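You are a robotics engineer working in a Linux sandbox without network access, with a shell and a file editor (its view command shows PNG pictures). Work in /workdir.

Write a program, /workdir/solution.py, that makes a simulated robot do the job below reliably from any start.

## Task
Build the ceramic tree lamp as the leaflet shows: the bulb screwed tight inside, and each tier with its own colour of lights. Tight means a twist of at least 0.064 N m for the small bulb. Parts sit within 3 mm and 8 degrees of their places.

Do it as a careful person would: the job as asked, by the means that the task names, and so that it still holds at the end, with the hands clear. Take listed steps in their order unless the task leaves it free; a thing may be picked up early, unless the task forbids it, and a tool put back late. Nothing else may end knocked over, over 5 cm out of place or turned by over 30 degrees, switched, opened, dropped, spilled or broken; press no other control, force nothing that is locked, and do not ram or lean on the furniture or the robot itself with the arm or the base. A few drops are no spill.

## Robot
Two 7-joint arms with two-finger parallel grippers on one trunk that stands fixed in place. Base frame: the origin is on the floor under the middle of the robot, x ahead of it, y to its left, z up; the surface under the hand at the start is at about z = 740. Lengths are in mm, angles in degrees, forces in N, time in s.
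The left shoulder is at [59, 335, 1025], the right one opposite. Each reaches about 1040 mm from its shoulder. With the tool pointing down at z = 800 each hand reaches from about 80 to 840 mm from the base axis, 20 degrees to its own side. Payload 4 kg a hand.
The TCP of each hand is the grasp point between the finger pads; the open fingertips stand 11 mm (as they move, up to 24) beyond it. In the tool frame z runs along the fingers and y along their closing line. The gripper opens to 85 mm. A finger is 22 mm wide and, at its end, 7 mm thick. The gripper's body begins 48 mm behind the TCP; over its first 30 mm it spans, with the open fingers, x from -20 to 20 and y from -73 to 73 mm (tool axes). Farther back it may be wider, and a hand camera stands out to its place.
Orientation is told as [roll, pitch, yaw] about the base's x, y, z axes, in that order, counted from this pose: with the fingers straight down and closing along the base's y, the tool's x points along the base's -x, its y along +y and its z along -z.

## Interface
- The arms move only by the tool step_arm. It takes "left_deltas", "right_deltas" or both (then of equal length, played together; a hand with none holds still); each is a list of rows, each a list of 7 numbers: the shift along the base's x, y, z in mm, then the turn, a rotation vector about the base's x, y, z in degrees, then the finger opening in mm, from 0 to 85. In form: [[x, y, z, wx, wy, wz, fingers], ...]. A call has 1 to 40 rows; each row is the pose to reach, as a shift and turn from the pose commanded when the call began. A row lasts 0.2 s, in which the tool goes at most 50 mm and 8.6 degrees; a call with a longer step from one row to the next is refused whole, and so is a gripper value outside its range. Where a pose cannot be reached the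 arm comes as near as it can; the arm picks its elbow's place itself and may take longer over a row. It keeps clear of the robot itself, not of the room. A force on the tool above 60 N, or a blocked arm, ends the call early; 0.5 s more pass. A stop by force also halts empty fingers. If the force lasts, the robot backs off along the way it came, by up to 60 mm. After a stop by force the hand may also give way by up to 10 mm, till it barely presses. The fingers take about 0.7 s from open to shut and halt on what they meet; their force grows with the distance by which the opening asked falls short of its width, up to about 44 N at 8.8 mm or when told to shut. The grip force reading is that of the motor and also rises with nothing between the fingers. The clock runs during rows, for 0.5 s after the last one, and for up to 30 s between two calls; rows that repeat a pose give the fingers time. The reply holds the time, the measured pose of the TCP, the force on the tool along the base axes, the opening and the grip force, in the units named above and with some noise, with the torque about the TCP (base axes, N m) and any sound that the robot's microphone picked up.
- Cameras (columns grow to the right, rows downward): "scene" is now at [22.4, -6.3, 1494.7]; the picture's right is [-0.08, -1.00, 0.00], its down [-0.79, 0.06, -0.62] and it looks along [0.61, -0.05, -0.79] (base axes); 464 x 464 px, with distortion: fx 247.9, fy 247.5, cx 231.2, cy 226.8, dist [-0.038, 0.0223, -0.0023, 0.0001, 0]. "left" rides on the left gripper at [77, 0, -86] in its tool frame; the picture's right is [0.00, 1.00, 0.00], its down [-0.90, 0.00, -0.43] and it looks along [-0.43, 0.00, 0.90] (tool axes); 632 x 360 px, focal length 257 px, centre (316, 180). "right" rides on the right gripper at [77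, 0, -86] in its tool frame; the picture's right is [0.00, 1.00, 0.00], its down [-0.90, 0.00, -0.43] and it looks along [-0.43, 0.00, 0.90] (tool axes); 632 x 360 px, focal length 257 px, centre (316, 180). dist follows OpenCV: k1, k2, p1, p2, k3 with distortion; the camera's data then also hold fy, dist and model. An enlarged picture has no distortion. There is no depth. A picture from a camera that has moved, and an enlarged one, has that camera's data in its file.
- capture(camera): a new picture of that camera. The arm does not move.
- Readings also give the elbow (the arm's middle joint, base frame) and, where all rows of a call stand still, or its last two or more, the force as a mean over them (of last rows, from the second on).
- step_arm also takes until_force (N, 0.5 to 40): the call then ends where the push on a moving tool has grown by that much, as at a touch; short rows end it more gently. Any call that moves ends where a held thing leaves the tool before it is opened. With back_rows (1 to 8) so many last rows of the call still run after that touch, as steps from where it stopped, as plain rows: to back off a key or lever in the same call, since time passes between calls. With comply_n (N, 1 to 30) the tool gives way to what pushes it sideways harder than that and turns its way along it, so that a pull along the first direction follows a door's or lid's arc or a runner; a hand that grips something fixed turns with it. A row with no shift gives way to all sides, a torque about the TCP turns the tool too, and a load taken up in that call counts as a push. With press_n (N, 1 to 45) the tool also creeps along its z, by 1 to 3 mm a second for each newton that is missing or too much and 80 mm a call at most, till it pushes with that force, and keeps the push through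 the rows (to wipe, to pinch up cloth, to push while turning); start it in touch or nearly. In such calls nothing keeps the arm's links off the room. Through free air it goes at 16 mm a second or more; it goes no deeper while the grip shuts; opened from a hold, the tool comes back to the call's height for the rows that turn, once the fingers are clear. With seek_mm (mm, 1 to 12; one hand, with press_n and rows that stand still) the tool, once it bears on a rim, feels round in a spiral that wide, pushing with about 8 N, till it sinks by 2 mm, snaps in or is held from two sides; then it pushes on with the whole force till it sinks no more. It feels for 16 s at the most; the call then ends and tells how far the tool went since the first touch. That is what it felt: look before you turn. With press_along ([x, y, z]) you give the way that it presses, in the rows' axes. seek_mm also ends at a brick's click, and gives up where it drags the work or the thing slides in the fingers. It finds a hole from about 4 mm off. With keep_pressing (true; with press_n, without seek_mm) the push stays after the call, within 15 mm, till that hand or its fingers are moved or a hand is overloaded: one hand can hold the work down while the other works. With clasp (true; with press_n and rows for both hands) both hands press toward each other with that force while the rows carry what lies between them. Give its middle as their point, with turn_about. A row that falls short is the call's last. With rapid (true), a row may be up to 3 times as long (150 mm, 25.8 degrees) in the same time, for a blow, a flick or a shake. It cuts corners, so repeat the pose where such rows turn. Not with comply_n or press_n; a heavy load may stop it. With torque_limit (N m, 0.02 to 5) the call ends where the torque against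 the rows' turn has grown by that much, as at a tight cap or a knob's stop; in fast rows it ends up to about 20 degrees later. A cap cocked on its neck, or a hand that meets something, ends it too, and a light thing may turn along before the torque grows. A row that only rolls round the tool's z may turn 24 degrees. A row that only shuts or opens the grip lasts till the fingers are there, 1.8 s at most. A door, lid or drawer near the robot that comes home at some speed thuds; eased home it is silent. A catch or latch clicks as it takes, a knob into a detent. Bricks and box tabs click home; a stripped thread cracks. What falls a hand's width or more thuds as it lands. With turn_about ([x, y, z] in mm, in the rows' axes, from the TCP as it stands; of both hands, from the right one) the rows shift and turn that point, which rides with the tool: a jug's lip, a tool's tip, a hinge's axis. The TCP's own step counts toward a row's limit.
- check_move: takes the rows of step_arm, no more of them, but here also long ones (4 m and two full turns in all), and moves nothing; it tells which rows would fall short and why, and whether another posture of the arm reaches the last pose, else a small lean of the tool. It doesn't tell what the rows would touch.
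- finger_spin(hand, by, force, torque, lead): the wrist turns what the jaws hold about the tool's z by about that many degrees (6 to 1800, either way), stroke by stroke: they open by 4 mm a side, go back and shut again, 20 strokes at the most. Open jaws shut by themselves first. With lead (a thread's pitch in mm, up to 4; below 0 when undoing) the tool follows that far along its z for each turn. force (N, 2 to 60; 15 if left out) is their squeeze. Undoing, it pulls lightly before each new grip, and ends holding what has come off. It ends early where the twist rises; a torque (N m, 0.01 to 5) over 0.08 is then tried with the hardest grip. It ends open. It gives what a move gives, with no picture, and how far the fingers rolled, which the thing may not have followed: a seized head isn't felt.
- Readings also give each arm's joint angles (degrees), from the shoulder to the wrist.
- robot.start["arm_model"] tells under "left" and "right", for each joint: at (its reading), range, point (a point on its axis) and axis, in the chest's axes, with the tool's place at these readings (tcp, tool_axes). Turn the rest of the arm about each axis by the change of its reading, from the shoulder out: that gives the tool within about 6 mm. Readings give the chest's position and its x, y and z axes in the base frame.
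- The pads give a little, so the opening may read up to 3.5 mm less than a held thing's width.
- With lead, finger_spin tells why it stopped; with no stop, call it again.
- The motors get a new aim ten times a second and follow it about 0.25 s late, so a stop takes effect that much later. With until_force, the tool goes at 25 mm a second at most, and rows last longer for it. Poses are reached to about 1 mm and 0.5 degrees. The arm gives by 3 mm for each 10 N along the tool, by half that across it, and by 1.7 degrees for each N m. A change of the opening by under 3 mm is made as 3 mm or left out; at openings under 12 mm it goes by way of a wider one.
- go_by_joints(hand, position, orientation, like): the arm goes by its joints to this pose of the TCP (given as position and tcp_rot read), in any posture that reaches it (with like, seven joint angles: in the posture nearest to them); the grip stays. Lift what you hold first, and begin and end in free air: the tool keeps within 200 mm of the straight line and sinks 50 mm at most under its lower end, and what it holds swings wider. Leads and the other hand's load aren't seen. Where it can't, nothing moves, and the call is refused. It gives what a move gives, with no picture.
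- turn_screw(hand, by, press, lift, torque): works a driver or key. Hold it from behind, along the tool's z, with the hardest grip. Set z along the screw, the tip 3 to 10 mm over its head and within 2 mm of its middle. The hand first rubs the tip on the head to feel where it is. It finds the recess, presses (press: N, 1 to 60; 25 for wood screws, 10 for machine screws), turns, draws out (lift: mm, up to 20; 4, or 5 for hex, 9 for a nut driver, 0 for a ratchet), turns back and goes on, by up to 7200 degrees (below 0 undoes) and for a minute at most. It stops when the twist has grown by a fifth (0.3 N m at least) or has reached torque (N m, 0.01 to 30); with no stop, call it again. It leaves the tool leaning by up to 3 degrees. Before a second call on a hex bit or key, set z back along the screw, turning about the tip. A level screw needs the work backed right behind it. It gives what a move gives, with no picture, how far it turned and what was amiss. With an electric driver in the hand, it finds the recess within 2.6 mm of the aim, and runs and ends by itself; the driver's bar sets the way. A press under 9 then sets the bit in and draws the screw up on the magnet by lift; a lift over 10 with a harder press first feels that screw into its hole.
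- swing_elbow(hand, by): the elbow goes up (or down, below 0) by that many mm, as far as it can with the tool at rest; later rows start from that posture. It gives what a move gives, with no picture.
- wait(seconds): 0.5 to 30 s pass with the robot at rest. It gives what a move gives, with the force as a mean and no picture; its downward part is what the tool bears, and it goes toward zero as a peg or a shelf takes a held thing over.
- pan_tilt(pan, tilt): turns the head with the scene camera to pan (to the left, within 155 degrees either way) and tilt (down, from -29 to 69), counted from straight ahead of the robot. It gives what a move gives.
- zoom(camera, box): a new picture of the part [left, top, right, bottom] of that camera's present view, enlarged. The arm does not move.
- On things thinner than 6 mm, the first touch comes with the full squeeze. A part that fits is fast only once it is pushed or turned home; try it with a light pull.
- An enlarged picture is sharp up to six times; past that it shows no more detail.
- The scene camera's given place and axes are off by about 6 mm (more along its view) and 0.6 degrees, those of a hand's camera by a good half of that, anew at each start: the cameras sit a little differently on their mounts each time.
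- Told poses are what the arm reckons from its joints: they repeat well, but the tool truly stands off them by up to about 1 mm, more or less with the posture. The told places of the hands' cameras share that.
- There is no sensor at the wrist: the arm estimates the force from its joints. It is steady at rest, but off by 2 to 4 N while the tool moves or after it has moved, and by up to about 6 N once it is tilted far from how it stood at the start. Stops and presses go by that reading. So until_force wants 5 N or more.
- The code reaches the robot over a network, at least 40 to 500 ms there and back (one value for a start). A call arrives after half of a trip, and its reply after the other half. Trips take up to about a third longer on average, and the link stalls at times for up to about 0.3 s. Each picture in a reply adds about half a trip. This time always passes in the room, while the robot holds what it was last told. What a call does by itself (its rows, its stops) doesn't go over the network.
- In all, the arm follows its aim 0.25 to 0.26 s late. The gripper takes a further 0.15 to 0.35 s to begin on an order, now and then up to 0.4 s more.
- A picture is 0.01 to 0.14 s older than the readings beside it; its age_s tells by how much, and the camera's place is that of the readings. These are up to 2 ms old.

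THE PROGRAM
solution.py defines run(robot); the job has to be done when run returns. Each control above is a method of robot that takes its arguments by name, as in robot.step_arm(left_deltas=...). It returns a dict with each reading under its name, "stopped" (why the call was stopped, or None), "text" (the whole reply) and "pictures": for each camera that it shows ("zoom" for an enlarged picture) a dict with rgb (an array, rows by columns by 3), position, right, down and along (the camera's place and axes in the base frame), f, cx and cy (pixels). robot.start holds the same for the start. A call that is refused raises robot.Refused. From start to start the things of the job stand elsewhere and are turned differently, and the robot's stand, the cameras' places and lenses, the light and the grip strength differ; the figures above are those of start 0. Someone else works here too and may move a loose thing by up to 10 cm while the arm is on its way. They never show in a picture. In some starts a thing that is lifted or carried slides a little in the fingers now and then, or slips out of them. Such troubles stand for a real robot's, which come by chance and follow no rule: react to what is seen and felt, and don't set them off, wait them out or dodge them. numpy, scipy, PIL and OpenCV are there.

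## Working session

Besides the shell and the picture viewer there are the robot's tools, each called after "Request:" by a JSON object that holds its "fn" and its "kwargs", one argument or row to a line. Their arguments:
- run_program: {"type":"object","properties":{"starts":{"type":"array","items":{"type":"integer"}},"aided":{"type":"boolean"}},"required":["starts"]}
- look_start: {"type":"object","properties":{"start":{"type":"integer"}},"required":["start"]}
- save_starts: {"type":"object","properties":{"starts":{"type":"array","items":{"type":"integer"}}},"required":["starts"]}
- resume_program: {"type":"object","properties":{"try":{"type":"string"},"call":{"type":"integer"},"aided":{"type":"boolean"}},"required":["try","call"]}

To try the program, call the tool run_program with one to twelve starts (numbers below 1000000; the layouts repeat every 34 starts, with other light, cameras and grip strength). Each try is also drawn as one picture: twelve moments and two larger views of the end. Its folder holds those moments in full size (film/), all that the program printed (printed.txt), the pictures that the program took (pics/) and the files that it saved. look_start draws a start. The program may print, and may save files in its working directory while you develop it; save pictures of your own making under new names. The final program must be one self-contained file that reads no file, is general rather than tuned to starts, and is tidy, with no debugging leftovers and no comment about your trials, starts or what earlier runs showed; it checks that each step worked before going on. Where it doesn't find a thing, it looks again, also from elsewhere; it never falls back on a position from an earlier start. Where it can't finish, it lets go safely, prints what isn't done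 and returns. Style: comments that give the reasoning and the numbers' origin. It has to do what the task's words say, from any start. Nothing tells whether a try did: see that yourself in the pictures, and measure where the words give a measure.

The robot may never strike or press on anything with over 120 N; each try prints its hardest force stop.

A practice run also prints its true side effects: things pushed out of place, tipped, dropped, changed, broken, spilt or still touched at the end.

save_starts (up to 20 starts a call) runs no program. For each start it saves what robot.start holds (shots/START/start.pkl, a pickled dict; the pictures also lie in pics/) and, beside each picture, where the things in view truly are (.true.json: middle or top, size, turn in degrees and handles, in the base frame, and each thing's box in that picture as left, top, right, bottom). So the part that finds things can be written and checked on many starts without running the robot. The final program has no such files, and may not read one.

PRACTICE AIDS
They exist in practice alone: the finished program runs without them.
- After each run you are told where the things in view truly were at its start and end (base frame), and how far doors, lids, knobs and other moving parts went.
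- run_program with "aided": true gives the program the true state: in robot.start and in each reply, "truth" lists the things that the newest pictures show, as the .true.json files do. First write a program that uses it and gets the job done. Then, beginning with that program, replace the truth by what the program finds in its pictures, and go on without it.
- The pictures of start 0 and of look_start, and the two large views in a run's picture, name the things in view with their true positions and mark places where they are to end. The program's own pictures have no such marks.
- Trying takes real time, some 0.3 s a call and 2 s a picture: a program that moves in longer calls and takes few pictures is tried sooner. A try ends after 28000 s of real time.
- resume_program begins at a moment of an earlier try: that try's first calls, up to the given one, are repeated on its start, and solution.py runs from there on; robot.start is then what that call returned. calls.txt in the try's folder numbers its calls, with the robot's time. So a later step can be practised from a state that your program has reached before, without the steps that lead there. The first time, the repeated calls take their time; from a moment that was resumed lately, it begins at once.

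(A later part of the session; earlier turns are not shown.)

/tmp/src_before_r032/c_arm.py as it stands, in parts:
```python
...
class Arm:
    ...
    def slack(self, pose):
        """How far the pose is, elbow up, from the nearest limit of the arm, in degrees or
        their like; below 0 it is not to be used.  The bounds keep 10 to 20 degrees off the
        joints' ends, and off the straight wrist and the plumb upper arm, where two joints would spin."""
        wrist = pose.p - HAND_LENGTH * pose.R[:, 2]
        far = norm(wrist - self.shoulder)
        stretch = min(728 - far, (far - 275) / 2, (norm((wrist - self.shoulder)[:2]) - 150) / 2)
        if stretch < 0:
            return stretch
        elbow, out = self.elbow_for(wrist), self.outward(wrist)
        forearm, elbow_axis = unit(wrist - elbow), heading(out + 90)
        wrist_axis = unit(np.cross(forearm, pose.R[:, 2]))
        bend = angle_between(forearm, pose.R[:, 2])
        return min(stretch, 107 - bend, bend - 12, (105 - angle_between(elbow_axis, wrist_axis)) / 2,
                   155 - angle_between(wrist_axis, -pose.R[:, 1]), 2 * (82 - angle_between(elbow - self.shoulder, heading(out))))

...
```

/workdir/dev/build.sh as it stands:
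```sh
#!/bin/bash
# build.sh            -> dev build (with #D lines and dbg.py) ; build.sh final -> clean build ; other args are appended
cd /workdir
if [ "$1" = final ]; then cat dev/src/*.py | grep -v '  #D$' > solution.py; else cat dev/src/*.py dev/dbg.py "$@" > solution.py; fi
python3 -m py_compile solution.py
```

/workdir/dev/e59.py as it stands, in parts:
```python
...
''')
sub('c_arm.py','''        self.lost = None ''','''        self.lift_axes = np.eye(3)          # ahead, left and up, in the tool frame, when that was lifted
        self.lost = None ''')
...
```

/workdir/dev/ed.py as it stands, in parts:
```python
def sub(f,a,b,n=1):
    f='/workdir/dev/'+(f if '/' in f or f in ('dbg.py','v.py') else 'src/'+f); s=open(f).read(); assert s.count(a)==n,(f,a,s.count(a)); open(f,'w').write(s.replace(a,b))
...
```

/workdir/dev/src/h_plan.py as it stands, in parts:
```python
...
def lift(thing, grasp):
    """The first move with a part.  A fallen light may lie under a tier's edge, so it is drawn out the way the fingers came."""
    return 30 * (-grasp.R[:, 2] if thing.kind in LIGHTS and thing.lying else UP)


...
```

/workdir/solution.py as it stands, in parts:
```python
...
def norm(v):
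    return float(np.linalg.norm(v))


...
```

```bash
cd /workdir/dev; cat > e71.py <<'E'
from ed import *
sub('c_arm.py','''        joints' ends, and off the straight wrist and the plumb upper arm, where two joints would spin."""
''','''        joints' ends, and off the straight wrist and the plumb upper arm, where two joints would spin.
        The robot itself stops the wrist some 150 from the other shoulder."""
''')
sub('c_arm.py','''        stretch = min(728 - far, (far - 275) / 2, (norm((wrist - self.shoulder)[:2]) - 150) / 2)
''','''        stretch = min(728 - far, (far - 275) / 2, (norm((wrist - self.shoulder)[:2]) - 150) / 2,
                      (norm(wrist - self.shoulder * (1, -1, 1)) - 200) / 2)
''')
E
python3 e71.py; cd ..; dev/build.sh final; grep -c '#D' solution.py; grep -n "say(\|rec(\|last_refit\|checkpoint\|RESUME" solution.py; wc solution.py; cat dev/src/b_view.py | sed -n 1,152p; sed -n 197,232p dev/src/b_view.py
```

```text
0
  2233  14645 117287 solution.py

# ---------------------------------------------------------------- pictures

Bore = collections.namedtuple('Bore', 'radius cap', defaults=(0.0,))     # a round hole; the radius of a pale cap round it
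UNKNOWN = 2                         # in a mask: neither the colour nor its absence can be seen here


def white_of(rgb):
    """A camera's colour cast, from the palest pixels that are not burnt out: the leaflet and the base."""
    pixels = rgb.reshape(-1, 3).astype(np.float32)
    pixels = pixels[pixels.max(1) < 253]
    white = pixels[pixels.min(1) >= np.percentile(pixels.min(1), 98.5)].mean(0)
    return white / white[1]


class View:
    """A picture without distortion and the camera that took it, which truly sits at `fix` in its told frame."""

    def __init__(self, picture, fix=Frame(), white=1.0):
        self.rgb, self.white = np.asarray(picture['rgb']), white
        self.size = np.array(self.rgb.shape[1::-1])
        self.told = Frame(picture['position'], np.array([picture[k] for k in ('right', 'down', 'along')]).T)
        self.camera = self.told * fix
        self.f = float(picture['f'])
        self.middle = np.array([picture['cx'], picture['cy']]) - 0.5        # pixel 0 spans 0 to 1
        self.hidden = np.zeros(self.rgb.shape[:2], np.uint8)                # what the hand covers

    def project(self, points):
        seen = (np.asarray(points, float) - self.camera.p) @ self.camera.R
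        return self.f * seen[..., :2] / np.maximum(seen[..., 2:], 1) + self.middle

    def rays(self, uv):
        uv = (np.asarray(uv, float) - self.middle) / self.f
        return np.concatenate([uv, np.ones_like(uv[..., :1])], -1) @ self.camera.R.T

    def at_height(self, uv, z):
        rays = self.rays(uv)
        return self.camera.p + rays * (z - self.camera.p[2]) / np.minimum(rays[..., 2:], -1e-3)

    def scale(self, point):
        """Pixels to the mm at that point."""
        return self.f / max(1.0, (point - self.camera.p) @ self.camera.R[:, 2])

    def shows(self, points):
        uv = self.project(points)
        inside = np.all((uv > 0) & (uv < self.size - 1), axis=-1)
        u, v = np.moveaxis(np.clip(uv, 0, self.size - 1).astype(int), -1, 0)
        return inside & (self.hidden[v, u] == 0)

    def sample(self, image, points):
        """The image's values at a two-dimensional array of points."""
        return cv2.remap(image, self.project(points).astype(np.float32), None, cv2.INTER_LINEAR)

    def tint(self, points):
        """The middling colour at a two-dimensional array of points, with green as 1."""
        colour = np.median(self.sample(self.rgb, points)[self.shows(points)], axis=0)
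        return colour / colour[1]

    def paint(self, image, pieces, value, wider=0):
        """Paints the outlines of convex pieces into an image of the picture's size."""
        for piece in pieces:
            ahead = (piece - self.camera.p) @ self.camera.R[:, 2] - 25      # what is nearer than 25 is cut off
            if ahead.max() <= 0:
                continue
            cuts = [(piece[i] * ahead[j] - piece[j] * ahead[i]) / (ahead[j] - ahead[i])
                    for i in np.flatnonzero(ahead <= 0) for j in np.flatnonzero(ahead > 0)]
            outline = cv2.convexHull(self.project(np.vstack([piece[ahead > 0], *cuts])).astype(np.int32))
            cv2.fillConvexPoly(image, outline, value)
            if wider:
                cv2.polylines(image, [outline], True, value, 2 * int(wider) + 1)

    def channels(self):
        return np.moveaxis(cv2.GaussianBlur(self.rgb.astype(np.float32), (0, 0), 0.8) / self.white, 2, 0) + 2

    def pale(self):
        """Bright for white and for wood, dark for holes and strong colours."""
        return np.ascontiguousarray(np.minimum(self.channels[0], self.channels[1]))

    def slopes(self):
        """The relative change of each colour from pixel to pixel, along u and along v."""
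        levels = cv2.GaussianBlur(np.log(self.rgb.astype(np.float32) + 20), (0, 0), 1.3)
        return np.gradient(levels, axis=1), np.gradient(levels, axis=0)

    def mask(self, colour):
        """Where the picture has this colour.  The bounds are ratios, which shade hardly changes,
        and lie midway between the parts' colours and those of the table and the tray."""
        r, g, b = self.channels
        bright = np.percentile(r[::4, ::4], 85)
        found = {'red': lambda: (r > 2.1 * g) & (r > 2.3 * b) & (r > 0.2 * bright),
                 'blue': lambda: (b > 1.4 * g) & (b > 1.5 * r) & (b > 0.12 * bright),
                 'yellow': lambda: (g > 0.5 * r) & (g < r) & (((r + g) / 2 - 2 * b > 0.28 * bright)
                                                              | (g < 0.74 * r) & (b < 0.39 * r) & (r > 0.8 * bright)),
                 'green': lambda: (g > 1.2 * r) & (g > 1.15 * b) & (g > 0.07 * bright),
                 'white': lambda: (b > 0.78 * r) & (abs(g - r) < 0.16 * g) & (g > 0.6 * bright),
                 'shaded white': lambda: (b > 0.75 * r) & (b > 0.72 * g) & (g > 0.9 * r) & (g > 0.42 * bright)}[colour]()
        return np.where(self.hidden, UNKNOWN, found).astype(np.uint8)


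def plane_grid(frame, half, step):
    """Points on a square in the frame's xy plane: rows along y, columns along x."""
    line = np.arange(-round(half / step), round(half / step) + 1) * step
    x, y = np.meshgrid(line, line)
    return frame(np.stack([x, y, 0 * x], -1))


def hole_map(view, image, grid, step, radius):
    """How much each point of the grid looks like a dark hole with a pale rim all round, 0 to 1."""
    flat = view.sample(image, grid)
    reach = math.ceil(1.9 * radius / step)
    y, x = np.mgrid[-reach:reach + 1, -reach:reach + 1] * step
    rim = (np.hypot(x, y) > 1.3 * radius) & (np.hypot(x, y) < 1.9 * radius)

    def mean(region):
        return cv2.filter2D(flat, -1, region.astype(np.float32) / region.sum())

    rims = np.min([mean(rim & (side >= 0)) for side in (x, -x, y, -y)], axis=0)
    return np.maximum(rims - mean(np.hypot(x, y) < 0.85 * radius), 0) / (rims + 25) * view.shows(grid)


def dark_spots(view, image, frame, half, radius):
    """The points, up to `half` from the frame and in its xy plane, that look like holes of about this radius."""
    grid = plane_grid(frame, half, radius / 4)
    score = hole_map(view, image, grid, radius / 4, radius)
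    return grid[(score > 0.3) & (score == cv2.dilate(score, np.ones((13, 13), np.uint8)))]


def fit_ring(view, frame, radius, dark_inside=True):
    """The middle of a round edge near the frame's origin and in its xy plane, or None."""
    span = min(0.4 * radius, 6)
    ways, radii = circle(1, count=48), radius + np.linspace(-span, span, 41)
    middle = np.zeros(3)
    for _ in range(3):
        spokes = frame(middle + ways[:, None] * radii[:, None])
        rise = np.gradient(cv2.GaussianBlur(view.sample(view.pale, spokes), (7, 1), 0), axis=1)
        rise *= 1 if dark_inside else -1
        edge = radii[rise.argmax(1)]
        usable = (rise.max(1) > 0.25 * np.percentile(rise.max(1), 75)) & view.shows(spokes).all(1)
        terms, slop = np.c_[ways[:, :2], np.ones(48)], 0.1 * span + 0.3 / view.scale(frame.p)
        weight = usable * 1.0
        for width in (6, 4, 2, 1, 1):
            x, y, size = np.linalg.lstsq(terms * weight[:, None], edge * weight, rcond=None)[0]
            miss = np.abs(terms @ (x, y, size) - edge)
            weight = usable / (1 + (miss / (width * slop)) ** 2)
        middle = middle + (x, y, 0)
    if np.mean(usable & (miss < 1.5 * slop)) < 0.6 or abs(size - radius) > 0.55 * span:
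        return None
    return frame(middle)


    for blur in (3.0, 0.8):
        soft = cv2.GaussianBlur(seen, (0, 0), blur) / (cv2.GaussianBlur(1 - hidden, (0, 0), blur) + 1e-3)
        soft = soft[hidden < 0.2]
        x = least_squares(lambda x: np.r_[0.5 - 0.5 * np.tanh(0.85 * depth(pose_of(x)) / blur) - soft, x / spread],
                          x, x_scale=spread, max_nfev=12, ftol=1e-3).x
    inside, seen = depth(pose_of(x)) < 0, seen[hidden < 0.2]
    return pose_of(x), float(seen[inside].sum() / max(inside.sum() + seen[~inside].sum(), 12))


def contour(view, pieces, spacing):
    """Points along the joint outline of convex pieces, with its normals in the picture."""
    hulls = [piece[cv2.convexHull(view.project(piece).astype(np.float32), returnPoints=False)[:, 0]] for piece in pieces]
    outlines = [view.project(hull).astype(np.float32) for hull in hulls]
    points, normals = [], []
    for hull, outline in zip(hulls, outlines):
        ring = np.vstack([hull, hull[:1]])
        length = np.r_[0, np.cumsum(np.linalg.norm(np.diff(view.project(ring), axis=0), axis=1))]
        steps = np.arange(0, length[-1], spacing * view.scale(hull[0]))
        here, ahead = (np.array([np.interp(steps + k, length, axis) for axis in ring.T]).T for k in (0, 1))
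        for point, uv, onward in zip(here, view.project(here), view.project(ahead)):
            if all(cv2.pointPolygonTest(other, tuple(uv), True) < -1 for other in outlines if other is not outline):
                points.append(point)
                normals.append(unit(onward - uv)[::-1] * (1, -1))
    return np.array(points), np.array(normals)


def edge_strength(view, points, normals):
    """How well each row of points lies on edges with these normals, 0 to 1; hidden points count as 0.3."""
    along_u, along_v = (view.sample(slope, points) for slope in view.slopes)
    across = np.linalg.norm(along_u * normals[:, :1] + along_v * normals[:, 1:], axis=-1)
    along = np.linalg.norm(along_v * normals[:, :1] - along_u * normals[:, 1:], axis=-1)
    strength = np.maximum(across - along, 0)
    return np.where(view.shows(points), strength / (strength + 0.06), 0.3).mean(-1)


def find_pattern(view, frame, half, bore, pattern, merit):
```

```bash
cd /workdir; dev/build.sh
cat > dev/dig.sh <<'E'
#!/bin/bash
for d in /workdir/runs/$1_start*; do echo "== ${d##*start}: $(grep -h -e Trying -e Given -e built -e 'make room' -e 'pull out' -e nudged -e HEARD -e REACH -e ' STOP' -e switch $d/log.txt | sed 's/Trying again: //; s/  */ /g' | cut -c1-70 | uniq | head -14 | tr '\n' '|')"; done
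E
chmod +x dev/dig.sh
```

```text
(no output)
```

Request:
{"fn": "run_program", "kwargs": {
  "starts": [410,411,412,413,414,415,416,417,418,419,420,421]
}}

```text
start 410: the program ran to its end; ended at 1277 s after 620 calls; force stops 0; side effects: none; picture: runs/036_start410/film.png
truly, at the start (base frame, mm): lamp base middle [689.0, -187.0, 763.0], turned -135.0 degrees; large tree tier middle [852.0, -88.0, 770.0], turned -134.0 degrees; red twist light middle [775.0, 142.0, 758.0], turned 101.0 degrees; red twist light middle [474.0, -91.0, 758.0], turned 55.0 degrees; red twist light middle [352.0, -287.0, 758.0], turned 6.0 degrees; red twist light middle [807.0, -198.0, 758.0], turned -80.0 degrees; medium tree tier middle [573.0, -301.0, 769.0], turned -127.0 degrees; yellow twist light middle [729.0, -287.0, 758.0], turned 75.0 degrees; yellow twist light middle [624.0, 49.0, 758.0], turned 87.0 degrees; yellow twist light middle [587.0, -173.0, 758.0], turned 114.0 degrees; yellow twist light middle [540.0, -28.0, 758.0], turned 155.0 degrees; small tree tier middle [433.0, -356.0, 768.0], turned -64.0 degrees; blue twist light middle [577.0, 11.0, 758.0], turned -101.0 degrees; blue twist light middle [366.0, -223.0, 758.0], turned -53.0 degrees; blue twist light middle [428.0, -247.0, 758.0], turned 85.0 degrees; blue twist light middle [389.0, -203.0, 758.0], turned -74.0 degrees
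truly, at the end (base frame, mm): lamp base middle [689.0, -186.0, 763.0], turned -136.0 degrees; large tree tier middle [689.0, -186.0, 804.0], turned -135.0 degrees; red twist light middle [739.0, -236.0, 801.0], turned 134.0 degrees; red twist light middle [639.0, -235.0, 801.0], turned 56.0 degrees; red twist light middle [640.0, -136.0, 801.0], turned -41.0 degrees; medium tree tier middle [690.0, -186.0, 851.0], turned -136.0 degrees; yellow twist light middle [691.0, -135.0, 849.0], turned 46.0 degrees; yellow twist light middle [689.0, -238.0, 849.0], turned 14.0 degrees; yellow twist light middle [742.0, -187.0, 849.0], turned 155.0 degrees; yellow twist light middle [638.0, -186.0, 849.0], turned 126.0 degrees; small tree tier middle [690.0, -186.0, 896.0], turned -47.0 degrees; blue twist light middle [664.0, -211.0, 895.0], turned -87.0 degrees; blue twist light middle [665.0, -160.0, 895.0], turned 67.0 degrees; blue twist light middle [716.0, -161.0, 895.0], turned 132.0 degrees; blue twist light middle [714.0, -212.0, 895.0], turned -134.0 degrees; tree tip middle [689.0, -186.0, 933.0], turned -137.0 degrees

start 411: the program ran to its end; ended at 1184 s after 609 calls; force stops 0; side effects: none; picture: runs/036_start411/film.png
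truly, at the start (base frame, mm): lamp base middle [715.0, -133.0, 763.0], turned -142.0 degrees; large tree tier middle [859.0, 0.0, 770.0], turned 25.0 degrees; red twist light middle [477.0, -42.0, 758.0], turned -88.0 degrees; red twist light middle [602.0, 93.0, 758.0], turned -167.0 degrees; red twist light middle [512.0, 3.0, 758.0], turned -106.0 degrees; red twist light middle [654.0, 156.0, 758.0], turned 10.0 degrees; medium tree tier middle [594.0, -248.0, 769.0], turned -141.0 degrees; yellow twist light middle [540.0, 20.0, 758.0], turned -53.0 degrees; yellow twist light middle [651.0, -42.0, 758.0], turned 141.0 degrees; yellow twist light middle [411.0, -89.0, 758.0], turned 109.0 degrees; yellow twist light middle [747.0, 123.0, 758.0], turned 158.0 degrees; small tree tier middle [407.0, -225.0, 768.0], turned -47.0 degrees; blue twist light middle [715.0, 144.0, 758.0], turned -122.0 degrees; blue twist light middle [395.0, -141.0, 758.0], turned 51.0 degrees; blue twist light middle [744.0, 223.0, 758.0], turned 12.0 degrees; blue twist light middle [528.0, -107.0, 765.0], turned -135.0 degrees
truly, at the end (base frame, mm): lamp base middle [715.0, -133.0, 763.0], turned -146.0 degrees; large tree tier middle [715.0, -133.0, 804.0], turned -56.0 degrees; red twist light middle [657.0, -173.0, 801.0], turned -28.0 degrees; red twist light middle [676.0, -76.0, 801.0], turned -167.0 degrees; red twist light middle [755.0, -191.0, 801.0], turned -121.0 degrees; red twist light middle [773.0, -94.0, 801.0], turned 56.0 degrees; medium tree tier middle [716.0, -133.0, 851.0], turned -56.0 degrees; yellow twist light middle [767.0, -143.0, 849.0], turned -24.0 degrees; yellow twist light middle [665.0, -123.0, 849.0], turned 173.0 degrees; yellow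 twist light middle [706.0, -184.0, 849.0], turned 4.0 degrees; yellow twist light middle [725.0, -83.0, 849.0], turned -171.0 degrees; small tree tier middle [716.0, -133.0, 896.0], turned -56.0 degrees; blue twist light middle [736.0, -164.0, 895.0], turned 164.0 degrees; blue twist light middle [687.0, -153.0, 895.0], turned 107.0 degrees; blue twist light middle [746.0, -113.0, 895.0], turned -2.0 degrees; blue twist light middle [696.0, -104.0, 895.0], turned -44.0 degrees

start 412: the program ran to its end; ended at 973 s after 499 calls; force stops 0; side effects: none; picture: runs/036_start412/film.png
truly, at the start (base frame, mm): lamp base middle [605.0, -176.0, 763.0], turned 49.0 degrees; large tree tier middle [775.0, -8.0, 770.0], turned -128.0 degrees; red twist light middle [634.0, 118.0, 758.0], turned -61.0 degrees; red twist light middle [303.0, -119.0, 758.0], turned 51.0 degrees; red twist light middle [669.0, -99.0, 758.0], turned 70.0 degrees; red twist light middle [514.0, -117.0, 758.0], turned 131.0 degrees; medium tree tier middle [457.0, -368.0, 769.0], turned 137.0 degrees; yellow twist light middle [614.0, -31.0, 758.0], turned -80.0 degrees; yellow twist light middle [317.0, -312.0, 758.0], turned 97.0 degrees; yellow twist light middle [451.0, 22.0, 758.0], turned -96.0 degrees; yellow twist light middle [668.0, 75.0, 758.0], turned 121.0 degrees; small tree tier middle [267.0, -221.0, 768.0], turned -29.0 degrees; blue twist light middle [456.0, -182.0, 758.0], turned 66.0 degrees; blue twist light middle [390.0, -283.0, 758.0], turned 174.0 degrees; blue twist light middle [509.0, -241.0, 758.0], turned -178.0 degrees; blue twist light middle [424.0, -1.0, 758.0], turned -151.0 degrees
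truly, at the end (base frame, mm): lamp base middle [604.0, -173.0, 763.0], turned 36.0 degrees; large tree tier middle [604.0, -173.0, 804.0], turned -143.0 degrees; red twist light middle [562.0, -117.0, 801.0], turned -1.0 degrees; red twist light middle [547.0, -215.0, 801.0], turned 66.0 degrees; red twist light middle [660.0, -132.0, 801.0], turned 38.0 degrees; red twist light middle [646.0, -230.0, 801.0], turned 111.0 degrees; medium tree tier middle [604.0, -173.0, 851.0], turned 127.0 degrees; yellow twist light middle [553.0, -166.0, 849.0], turned -125.0 degrees; yellow twist light middle [612.0, -122.0, 849.0], turned -168.0 degrees; yellow twist light middle [656.0, -181.0, 849.0], turned -115.0 degrees; yellow twist light middle [597.0, -225.0, 849.0], turned 166.0 degrees; small tree tier middle [604.0, -173.0, 896.0], turned -53.0 degrees; blue twist light middle [625.0, -202.0, 895.0], turned 19.0 degrees; blue twist light middle [575.0, -195.0, 895.0], turned -50.0 degrees; blue twist light middle [582.0, -144.0, 895.0], turned -102.0 degrees; blue twist light middle [633.0, -152.0, 895.0], turned -166.0 degrees

start 413: the program ran to its end; ended at 936 s after 554 calls; force stops 0; side effects: none; picture: runs/036_start413/film.png
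truly, at the start (base frame, mm): lamp base middle [619.0, -244.0, 763.0], turned -136.0 degrees; large tree tier middle [783.0, -140.0, 770.0], turned -146.0 degrees; red twist light middle [616.0, 59.0, 758.0], turned -106.0 degrees; red twist light middle [399.0, -167.0, 758.0], turned -6.0 degrees; red twist light middle [694.0, -357.0, 758.0], turned 168.0 degrees; red twist light middle [344.0, -263.0, 758.0], turned 81.0 degrees; medium tree tier middle [494.0, -436.0, 769.0], turned 133.0 degrees; yellow twist light middle [466.0, -106.0, 758.0], turned 28.0 degrees; yellow twist light middle [314.0, -292.0, 758.0], turned 33.0 degrees; yellow twist light middle [568.0, 1.0, 758.0], turned -102.0 degrees; small tree tier middle [379.0, -328.0, 768.0], turned -135.0 degrees; blue twist light middle [701.0, 93.0, 758.0], turned 155.0 degrees; blue twist light middle [528.0, -46.0, 758.0], turned 65.0 degrees; blue twist light middle [597.0, 25.0, 758.0], turned 103.0 degrees; blue twist light middle [515.0, -76.0, 758.0], turned -176.0 degrees; tree tip middle [765.0, 43.0, 761.0], turned -122.0 degrees
truly, at the end (base frame, mm): lamp base middle [619.0, -245.0, 763.0], turned -141.0 degrees; large tree tier middle [619.0, -245.0, 804.0], turned -141.0 degrees; red twist light middle [565.0, -289.0, 801.0], turned -106.0 degrees; red twist light middle [673.0, -201.0, 801.0], turned 10.0 degrees; red twist light middle [663.0, -299.0, 801.0], turned -130.0 degrees; red twist light middle [575.0, -191.0, 801.0], turned 69.0 degrees; medium tree tier middle [619.0, -245.0, 851.0], turned 130.0 degrees; yellow twist light middle [670.0, -249.0, 849.0], turned 44.0 degrees; yellow twist light middle [623.0, -193.0, 849.0], turned 109.0 degrees; yellow twist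 light middle [567.0, -241.0, 849.0], turned -132.0 degrees; small tree tier middle [619.0, -246.0, 896.0], turned -139.0 degrees; blue twist light middle [646.0, -223.0, 895.0], turned 169.0 degrees; blue twist light middle [596.0, -218.0, 895.0], turned 80.0 degrees; blue twist light middle [642.0, -273.0, 895.0], turned 78.0 degrees; blue twist light middle [592.0, -269.0, 895.0], turned 92.0 degrees; tree tip middle [618.0, -246.0, 933.0], turned -140.0 degrees

start 414: the program ran to its end; ended at 961 s after 553 calls; force stops 0; side effects: none; picture: runs/036_start414/film.png
truly, at the start (base frame, mm): lamp base middle [654.0, -81.0, 763.0], turned -135.0 degrees; large tree tier middle [818.0, 53.0, 770.0], turned -130.0 degrees; red twist light middle [669.0, 217.0, 758.0], turned 34.0 degrees; red twist light middle [379.0, -118.0, 758.0], turned 32.0 degrees; red twist light middle [416.0, -162.0, 758.0], turned -91.0 degrees; medium tree tier middle [563.0, -225.0, 769.0], turned -134.0 degrees; yellow twist light middle [387.0, -43.0, 758.0], turned 91.0 degrees; yellow twist light middle [537.0, 103.0, 758.0], turned 122.0 degrees; yellow twist light middle [601.0, 164.0, 758.0], turned 158.0 degrees; yellow twist light middle [644.0, 81.0, 765.0], turned -135.0 degrees; small tree tier middle [403.0, -265.0, 768.0], turned -110.0 degrees; blue twist light middle [723.0, 150.0, 758.0], turned 55.0 degrees; blue twist light middle [471.0, -162.0, 758.0], turned -158.0 degrees; blue twist light middle [695.0, 192.0, 758.0], turned -28.0 degrees; blue twist light middle [775.0, -126.0, 758.0], turned 81.0 degrees; tree tip middle [719.0, 255.0, 761.0], turned 90.0 degrees
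truly, at the end (base frame, mm): lamp base middle [654.0, -83.0, 763.0], turned -141.0 degrees; large tree tier middle [653.0, -83.0, 804.0], turned -141.0 degrees; red twist light middle [609.0, -29.0, 801.0], turned 18.0 degrees; red twist light middle [698.0, -137.0, 801.0], turned -29.0 degrees; medium tree tier middle [654.0, -82.0, 851.0], turned -141.0 degrees; yellow twist light middle [602.0, -77.0, 849.0], turned 93.0 degrees; yellow twist light middle [649.0, -134.0, 849.0], turned 47.0 degrees; yellow twist light middle [706.0, -88.0, 849.0], turned 170.0 degrees; yellow twist light middle [659.0, -31.0, 849.0], turned -72.0 degrees; small tree tier middle [653.0, -82.0, 896.0], turned -141.0 degrees; blue twist light middle [681.0, -60.0, 895.0], turned 73.0 degrees; blue twist light middle [676.0, -110.0, 895.0], turned -175.0 degrees; blue twist light middle [631.0, -55.0, 895.0], turned -59.0 degrees; blue twist light middle [625.0, -105.0, 895.0], turned 65.0 degrees; tree tip middle [653.0, -82.0, 933.0], turned 39.0 degrees; star middle [653.0, -82.0, 970.0], turned -140.0 degrees

start 415: the program ran to its end; ended at 946 s after 518 calls; force stops 0; side effects: none; picture: runs/036_start415/film.png
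truly, at the start (base frame, mm): lamp base middle [689.0, -258.0, 763.0], turned -135.0 degrees; large tree tier middle [836.0, -138.0, 770.0], turned 41.0 degrees; red twist light middle [657.0, 17.0, 758.0], turned -115.0 degrees; red twist light middle [558.0, -330.0, 758.0], turned 47.0 degrees; red twist light middle [766.0, 70.0, 758.0], turned -126.0 degrees; medium tree tier middle [616.0, -408.0, 769.0], turned -48.0 degrees; yellow twist light middle [568.0, -281.0, 758.0], turned 132.0 degrees; yellow twist light middle [575.0, -507.0, 758.0], turned 108.0 degrees; yellow twist light middle [391.0, -261.0, 758.0], turned -12.0 degrees; yellow twist light middle [680.0, -96.0, 765.0], turned -135.0 degrees; small tree tier middle [402.0, -384.0, 768.0], turned 175.0 degrees; blue twist light middle [726.0, 40.0, 758.0], turned -53.0 degrees; tree tip middle [780.0, 3.0, 761.0], turned -147.0 degrees; star middle [474.0, -272.0, 774.0], turned -135.0 degrees; small bulb middle [591.0, -243.0, 751.0], turned -72.0 degrees; tree glaze jar lid middle [711.0, -675.0, 834.0], turned -155.0 degrees
truly, at the end (base frame, mm): lamp base middle [689.0, -257.0, 763.0], turned -139.0 degrees; large tree tier middle [689.0, -256.0, 804.0], turned 40.0 degrees; red twist light middle [734.0, -310.0, 801.0], turned -147.0 degrees; red twist light middle [743.0, -212.0, 801.0], turned -145.0 degrees; medium tree tier middle [689.0, -256.0, 851.0], turned -51.0 degrees; small tree tier middle [690.0, -257.0, 896.0], turned 129.0 degrees; blue twist light middle [662.0, -279.0, 895.0], turned -36.0 degrees; tree tip middle [690.0, -257.0, 933.0], turned -139.0 degrees; star middle [690.0, -257.0, 970.0], turned -139.0 degrees

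start 416: the program ran to its end; ended at 1039 s after 542 calls; force stops 0; side effects: none; picture: runs/036_start416/film.png
truly, at the start (base frame, mm): lamp base middle [581.0, -146.0, 763.0], turned -132.0 degrees; large tree tier middle [758.0, -31.0, 770.0], turned -177.0 degrees; red twist light middle [404.0, -13.0, 758.0], turned 105.0 degrees; red twist light middle [630.0, -259.0, 758.0], turned 76.0 degrees; red twist light middle [651.0, 69.0, 758.0], turned 137.0 degrees; red twist light middle [299.0, -136.0, 758.0], turned 74.0 degrees; medium tree tier middle [431.0, -321.0, 769.0], turned -40.0 degrees; yellow twist light middle [536.0, 89.0, 758.0], turned -159.0 degrees; yellow twist light middle [630.0, 161.0, 758.0], turned 103.0 degrees; yellow twist light middle [729.0, 143.0, 758.0], turned -2.0 degrees; small tree tier middle [314.0, -251.0, 768.0], turned -132.0 degrees; blue twist light middle [482.0, -21.0, 765.0], turned -135.0 degrees; blue twist light middle [563.0, -285.0, 758.0], turned 69.0 degrees; blue twist light middle [450.0, 22.0, 758.0], turned 85.0 degrees; blue twist light middle [384.0, -47.0, 758.0], turned -80.0 degrees; tree tip middle [682.0, 103.0, 761.0], turned -135.0 degrees
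truly, at the end (base frame, mm): lamp base middle [580.0, -146.0, 763.0], turned -142.0 degrees; large tree tier middle [580.0, -147.0, 804.0], turned -142.0 degrees; red twist light middle [635.0, -104.0, 801.0], turned 105.0 degrees; red twist light middle [524.0, -189.0, 801.0], turned 76.0 degrees; red twist light middle [622.0, -202.0, 801.0], turned -162.0 degrees; red twist light middle [537.0, -91.0, 801.0], turned 43.0 degrees; medium tree tier middle [579.0, -147.0, 851.0], turned -53.0 degrees; yellow twist light middle [631.0, -154.0, 849.0], turned -114.0 degrees; yellow twist light middle [573.0, -198.0, 849.0], turned 147.0 degrees; yellow twist light middle [528.0, -140.0, 849.0], turned -1.0 degrees; small tree tier middle [579.0, -147.0, 896.0], turned -142.0 degrees; blue twist light middle [607.0, -125.0, 895.0], turned -118.0 degrees; blue twist light middle [551.0, -170.0, 895.0], turned 100.0 degrees; blue twist light middle [601.0, -176.0, 895.0], turned -140.0 degrees; blue twist light middle [557.0, -119.0, 895.0], turned -79.0 degrees; tree tip middle [579.0, -148.0, 933.0], turned -142.0 degrees

start 417: the program ran to its end; ended at 971 s after 525 calls; force stops 0; side effects: none; picture: runs/036_start417/film.png
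truly, at the start (base frame, mm): lamp base middle [605.0, -112.0, 763.0], turned -130.0 degrees; large tree tier middle [776.0, -4.0, 770.0], turned -140.0 degrees; red twist light middle [654.0, 146.0, 758.0], turned -139.0 degrees; red twist light middle [631.0, -253.0, 758.0], turned 46.0 degrees; red twist light middle [395.0, -200.0, 758.0], turned -83.0 degrees; red twist light middle [318.0, -172.0, 758.0], turned -105.0 degrees; medium tree tier middle [506.0, -254.0, 769.0], turned -134.0 degrees; yellow twist light middle [442.0, 6.0, 758.0], turned 162.0 degrees; yellow twist light middle [477.0, 39.0, 758.0], turned -104.0 degrees; yellow twist light middle [383.0, -40.0, 758.0], turned -44.0 degrees; yellow twist light middle [828.0, 94.0, 758.0], turned 140.0 degrees; small tree tier middle [374.0, -302.0, 768.0], turned -131.0 degrees; blue twist light middle [668.0, 216.0, 758.0], turned -59.0 degrees; blue twist light middle [507.0, 80.0, 758.0], turned -29.0 degrees; blue twist light middle [337.0, -208.0, 758.0], turned -12.0 degrees; blue twist light middle [346.0, -152.0, 758.0], turned 28.0 degrees
truly, at the end (base frame, mm): lamp base middle [603.0, -111.0, 763.0], turned -142.0 degrees; large tree tier middle [603.0, -110.0, 804.0], turned -142.0 degrees; red twist light middle [647.0, -165.0, 801.0], turned -109.0 degrees; red twist light middle [658.0, -67.0, 801.0], turned 75.0 degrees; red twist light middle [549.0, -153.0, 801.0], turned -82.0 degrees; red twist light middle [560.0, -55.0, 801.0], turned -30.0 degrees; medium tree tier middle [603.0, -110.0, 851.0], turned -142.0 degrees; yellow twist light middle [654.0, -116.0, 849.0], turned -166.0 degrees; yellow twist light middle [551.0, -104.0, 849.0], turned -89.0 degrees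; yellow twist light middle [609.0, -59.0, 849.0], turned 1.0 degrees; yellow twist light middle [597.0, -162.0, 849.0], turned -175.0 degrees; small tree tier middle [603.0, -110.0, 896.0], turned -142.0 degrees; blue twist light middle [575.0, -133.0, 895.0], turned -30.0 degrees; blue twist light middle [631.0, -88.0, 895.0], turned -14.0 degrees; blue twist light middle [581.0, -82.0, 895.0], turned 78.0 degrees; blue twist light middle [625.0, -138.0, 895.0], turned -47.0 degrees

start 418: the program ran to its end; ended at 863 s after 521 calls; force stops 0; side effects: none; picture: runs/036_start418/film.png
truly, at the start (base frame, mm): lamp base middle [577.0, -80.0, 763.0], turned -136.0 degrees; large tree tier middle [747.0, 25.0, 770.0], turned 66.0 degrees; red twist light middle [401.0, 22.0, 758.0], turned -114.0 degrees; red twist light middle [370.0, -9.0, 758.0], turned 19.0 degrees; red twist light middle [452.0, 20.0, 765.0], turned -135.0 degrees; red twist light middle [441.0, 87.0, 758.0], turned 90.0 degrees; medium tree tier middle [477.0, -272.0, 769.0], turned 131.0 degrees; yellow twist light middle [540.0, 187.0, 758.0], turned -159.0 degrees; yellow twist light middle [447.0, -152.0, 758.0], turned -37.0 degrees; yellow twist light middle [494.0, -121.0, 758.0], turned -140.0 degrees; small tree tier middle [317.0, -190.0, 768.0], turned -138.0 degrees; blue twist light middle [690.0, -120.0, 758.0], turned 128.0 degrees; blue twist light middle [428.0, -176.0, 758.0], turned -148.0 degrees; blue twist light middle [681.0, 223.0, 758.0], turned 75.0 degrees; tree tip middle [641.0, 184.0, 761.0], turned 133.0 degrees; star middle [368.0, -95.0, 774.0], turned -135.0 degrees
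truly, at the end (base frame, mm): lamp base middle [577.0, -78.0, 763.0], turned -139.0 degrees; large tree tier middle [576.0, -78.0, 804.0], turned 41.0 degrees; red twist light middle [622.0, -131.0, 801.0], turned -113.0 degrees; red twist light middle [524.0, -123.0, 801.0], turned -103.0 degrees; red twist light middle [531.0, -25.0, 801.0], turned 93.0 degrees; medium tree tier middle [576.0, -78.0, 851.0], turned 131.0 degrees; yellow twist light middle [524.0, -74.0, 849.0], turned -147.0 degrees; yellow twist light middle [628.0, -82.0, 849.0], turned -112.0 degrees; yellow twist light middle [573.0, -130.0, 849.0], turned 102.0 degrees; small tree tier middle [576.0, -78.0, 896.0], turned -139.0 degrees; blue twist light middle [600.0, -105.0, 895.0], turned 100.0 degrees; blue twist light middle [553.0, -51.0, 895.0], turned 30.0 degrees; tree tip middle [577.0, -78.0, 933.0], turned 131.0 degrees; star middle [577.0, -79.0, 970.0], turned -139.0 degrees; small bulb middle [577.0, -78.0, 800.0], turned -105.0 degrees

start 419: the program ran to its end; ended at 1415 s after 799 calls; force stops 0; side effects: none; picture: runs/036_start419/film.png
truly, at the start (base frame, mm): lamp base middle [468.0, 267.0, 763.0], turned -92.0 degrees; large tree tier middle [523.0, 443.0, 770.0], turned -86.0 degrees; red twist light middle [466.0, 553.0, 758.0], turned 128.0 degrees; red twist light middle [597.0, 262.0, 758.0], turned 147.0 degrees; red twist light middle [291.0, 548.0, 758.0], turned 76.0 degrees; red twist light middle [258.0, 43.0, 758.0], turned -44.0 degrees; medium tree tier middle [497.0, 101.0, 769.0], turned -6.0 degrees; yellow twist light middle [398.0, 373.0, 758.0], turned -103.0 degrees; yellow twist light middle [247.0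, 88.0, 758.0], turned 113.0 degrees; yellow twist light middle [275.0, 517.0, 758.0], turned 179.0 degrees; yellow twist light middle [255.0, 200.0, 758.0], turned 90.0 degrees; small tree tier middle [351.0, -4.0, 768.0], turned -84.0 degrees; blue twist light middle [290.0, -85.0, 758.0], turned 28.0 degrees; blue twist light middle [584.0, 213.0, 758.0], turned -156.0 degrees; blue twist light middle [439.0, -11.0, 758.0], turned -90.0 degrees; tree tip middle [374.0, 565.0, 761.0], turned 11.0 degrees
truly, at the end (base frame, mm): lamp base middle [469.0, 268.0, 763.0], turned -103.0 degrees; large tree tier middle [468.0, 267.0, 804.0], turned -103.0 degrees; red twist light middle [400.0, 283.0, 801.0], turned 102.0 degrees; red twist light middle [452.0, 199.0, 801.0], turned 164.0 degrees; red twist light middle [536.0, 251.0, 801.0], turned 32.0 degrees; medium tree tier middle [468.0, 268.0, 851.0], turned -14.0 degrees; yellow twist light middle [424.0, 241.0, 849.0], turned -59.0 degrees; yellow twist light middle [512.0, 294.0, 849.0], turned 163.0 degrees; small tree tier middle [468.0, 268.0, 896.0], turned -104.0 degrees; blue twist light middle [502.0, 259.0, 895.0], turned -157.0 degrees; tree tip middle [468.0, 268.0, 933.0], turned -104.0 degrees; star middle [468.0, 269.0, 970.0], turned -103.0 degrees; small bulb middle [469.0, 268.0, 800.0], turned -99.0 degrees

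start 420: the program ran to its end; ended at 1060 s after 556 calls; force stops 0; side effects: none; picture: runs/036_start420/film.png
truly, at the start (base frame, mm): lamp base middle [658.0, -97.0, 763.0], turned 137.0 degrees; large tree tier middle [860.0, 58.0, 770.0], turned 63.0 degrees; red twist light middle [798.0, -56.0, 758.0], turned -69.0 degrees; red twist light middle [449.0, 2.0, 758.0], turned 165.0 degrees; red twist light middle [815.0, -104.0, 758.0], turned -48.0 degrees; red twist light middle [717.0, 1.0, 758.0], turned -63.0 degrees; medium tree tier middle [580.0, -258.0, 769.0], turned -132.0 degrees; yellow twist light middle [585.0, 163.0, 758.0], turned -92.0 degrees; yellow twist light middle [495.0, 65.0, 758.0], turned -95.0 degrees; yellow twist light middle [533.0, 109.0, 758.0], turned 121.0 degrees; yellow twist light middle [561.0, 137.0, 758.0], turned -109.0 degrees; small tree tier middle [406.0, -206.0, 768.0], turned -139.0 degrees; blue twist light middle [369.0, -130.0, 758.0], turned -29.0 degrees; blue twist light middle [351.0, -160.0, 758.0], turned 138.0 degrees; blue twist light middle [416.0, -28.0, 758.0], turned 63.0 degrees; blue twist light middle [668.0, 42.0, 758.0], turned -179.0 degrees
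truly, at the end (base frame, mm): lamp base middle [657.0, -97.0, 763.0], turned 133.0 degrees; large tree tier middle [656.0, -97.0, 804.0], turned 43.0 degrees; red twist light middle [609.0, -45.0, 801.0], turned 180.0 degrees; red twist light middle [605.0, -144.0, 801.0], turned 9.0 degrees; medium tree tier middle [656.0, -97.0, 851.0], turned -137.0 degrees; yellow twist light middle [707.0, -99.0, 849.0], turned -137.0 degrees; yellow twist light middle [604.0, -94.0, 849.0], turned -99.0 degrees; yellow twist light middle [658.0, -45.0, 849.0], turned 164.0 degrees; yellow twist light middle [654.0, -148.0, 849.0], turned -62.0 degrees; small tree tier middle [656.0, -97.0, 896.0], turned -137.0 degrees; blue twist light middle [632.0, -71.0, 895.0], turned -120.0 degrees; blue twist light middle [629.0, -122.0, 895.0], turned -104.0 degrees; tree tip middle [655.0, -98.0, 933.0], turned 43.0 degrees; star middle [655.0, -98.0, 970.0], turned -47.0 degrees; small bulb middle [657.0, -97.0, 800.0], turned -17.0 degrees

start 421: the program ran to its end; ended at 958 s after 520 calls; force stops 0; side effects: none; picture: runs/036_start421/film.png
truly, at the start (base frame, mm): lamp base middle [654.0, -223.0, 763.0], turned -135.0 degrees; large tree tier middle [802.0, -106.0, 770.0], turned 157.0 degrees; red twist light middle [555.0, -9.0, 758.0], turned 102.0 degrees; red twist light middle [695.0, -349.0, 758.0], turned -164.0 degrees; red twist light middle [410.0, -161.0, 758.0], turned 29.0 degrees; red twist light middle [530.0, -45.0, 758.0], turned 134.0 degrees; medium tree tier middle [564.0, -342.0, 769.0], turned -44.0 degrees; yellow twist light middle [680.0, 52.0, 758.0], turned 25.0 degrees; yellow twist light middle [532.0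, -460.0, 758.0], turned -35.0 degrees; yellow twist light middle [518.0, -76.0, 758.0], turned -53.0 degrees; yellow twist light middle [586.0, 6.0, 758.0], turned -136.0 degrees; small tree tier middle [400.0, -369.0, 768.0], turned -126.0 degrees; blue twist light middle [553.0, -91.0, 765.0], turned -135.0 degrees; blue twist light middle [339.0, -253.0, 758.0], turned 117.0 degrees; blue twist light middle [770.0, -261.0, 758.0], turned 131.0 degrees; blue twist light middle [362.0, -281.0, 758.0], turned -127.0 degrees
truly, at the end (base frame, mm): lamp base middle [653.0, -223.0, 763.0], turned -136.0 degrees; large tree tier middle [653.0, -223.0, 804.0], turned 134.0 degrees; red twist light middle [603.0, -272.0, 801.0], turned 102.0 degrees; red twist light middle [703.0, -174.0, 801.0], turned -148.0 degrees; red twist light middle [702.0, -274.0, 801.0], turned 0.0 degrees; red twist light middle [605.0, -173.0, 801.0], turned 150.0 degrees; medium tree tier middle [653.0, -223.0, 851.0], turned -46.0 degrees; yellow twist light middle [654.0, -171.0, 849.0], turned 81.0 degrees; yellow twist light middle [652.0, -275.0, 849.0], turned -99.0 degrees; yellow twist light middle [601.0, -223.0, 849.0], turned -106.0 degrees; small tree tier middle [653.0, -224.0, 896.0], turned -136.0 degrees; blue twist light middle [679.0, -199.0, 895.0], turned -119.0 degrees; blue twist light middle [678.0, -249.0, 895.0], turned 60.0 degrees; blue twist light middle [628.0, -249.0, 895.0], turned 102.0 degrees; tree tip middle [653.0, -224.0, 933.0], turned 44.0 degrees; star middle [653.0, -224.0, 970.0], turned -136.0 degrees
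```

```bash
cd /workdir; dev/dig.sh 036
```

```text
== 410:  380 switch 133.73|the blue light does not go home.|The lamp is built.|
== 411:  357 switch 124.13|The lamp is built.|
== 412:  327 switch -53.27|The lamp is built.|
== 413:  334 switch 129.17|The lamp is built.|
== 414:  320 switch 129.13|The lamp is built.|
== 415:  357 switch 130.84|The lamp is built.|
== 416:  367 switch 128.17|The lamp is built.|
== 417: the grip on the bulb has to be chosen anew.| 367 switch 127.95|The lamp is built.|
== 418:  269 switch 130.98|The lamp is built.|
== 419:  367 switch 167.02|the tip does not go home.|The lamp is built.|
== 420:  421 switch 42.89|The lamp is built.|
== 421:  362 switch 134.24|The lamp is built.|
```

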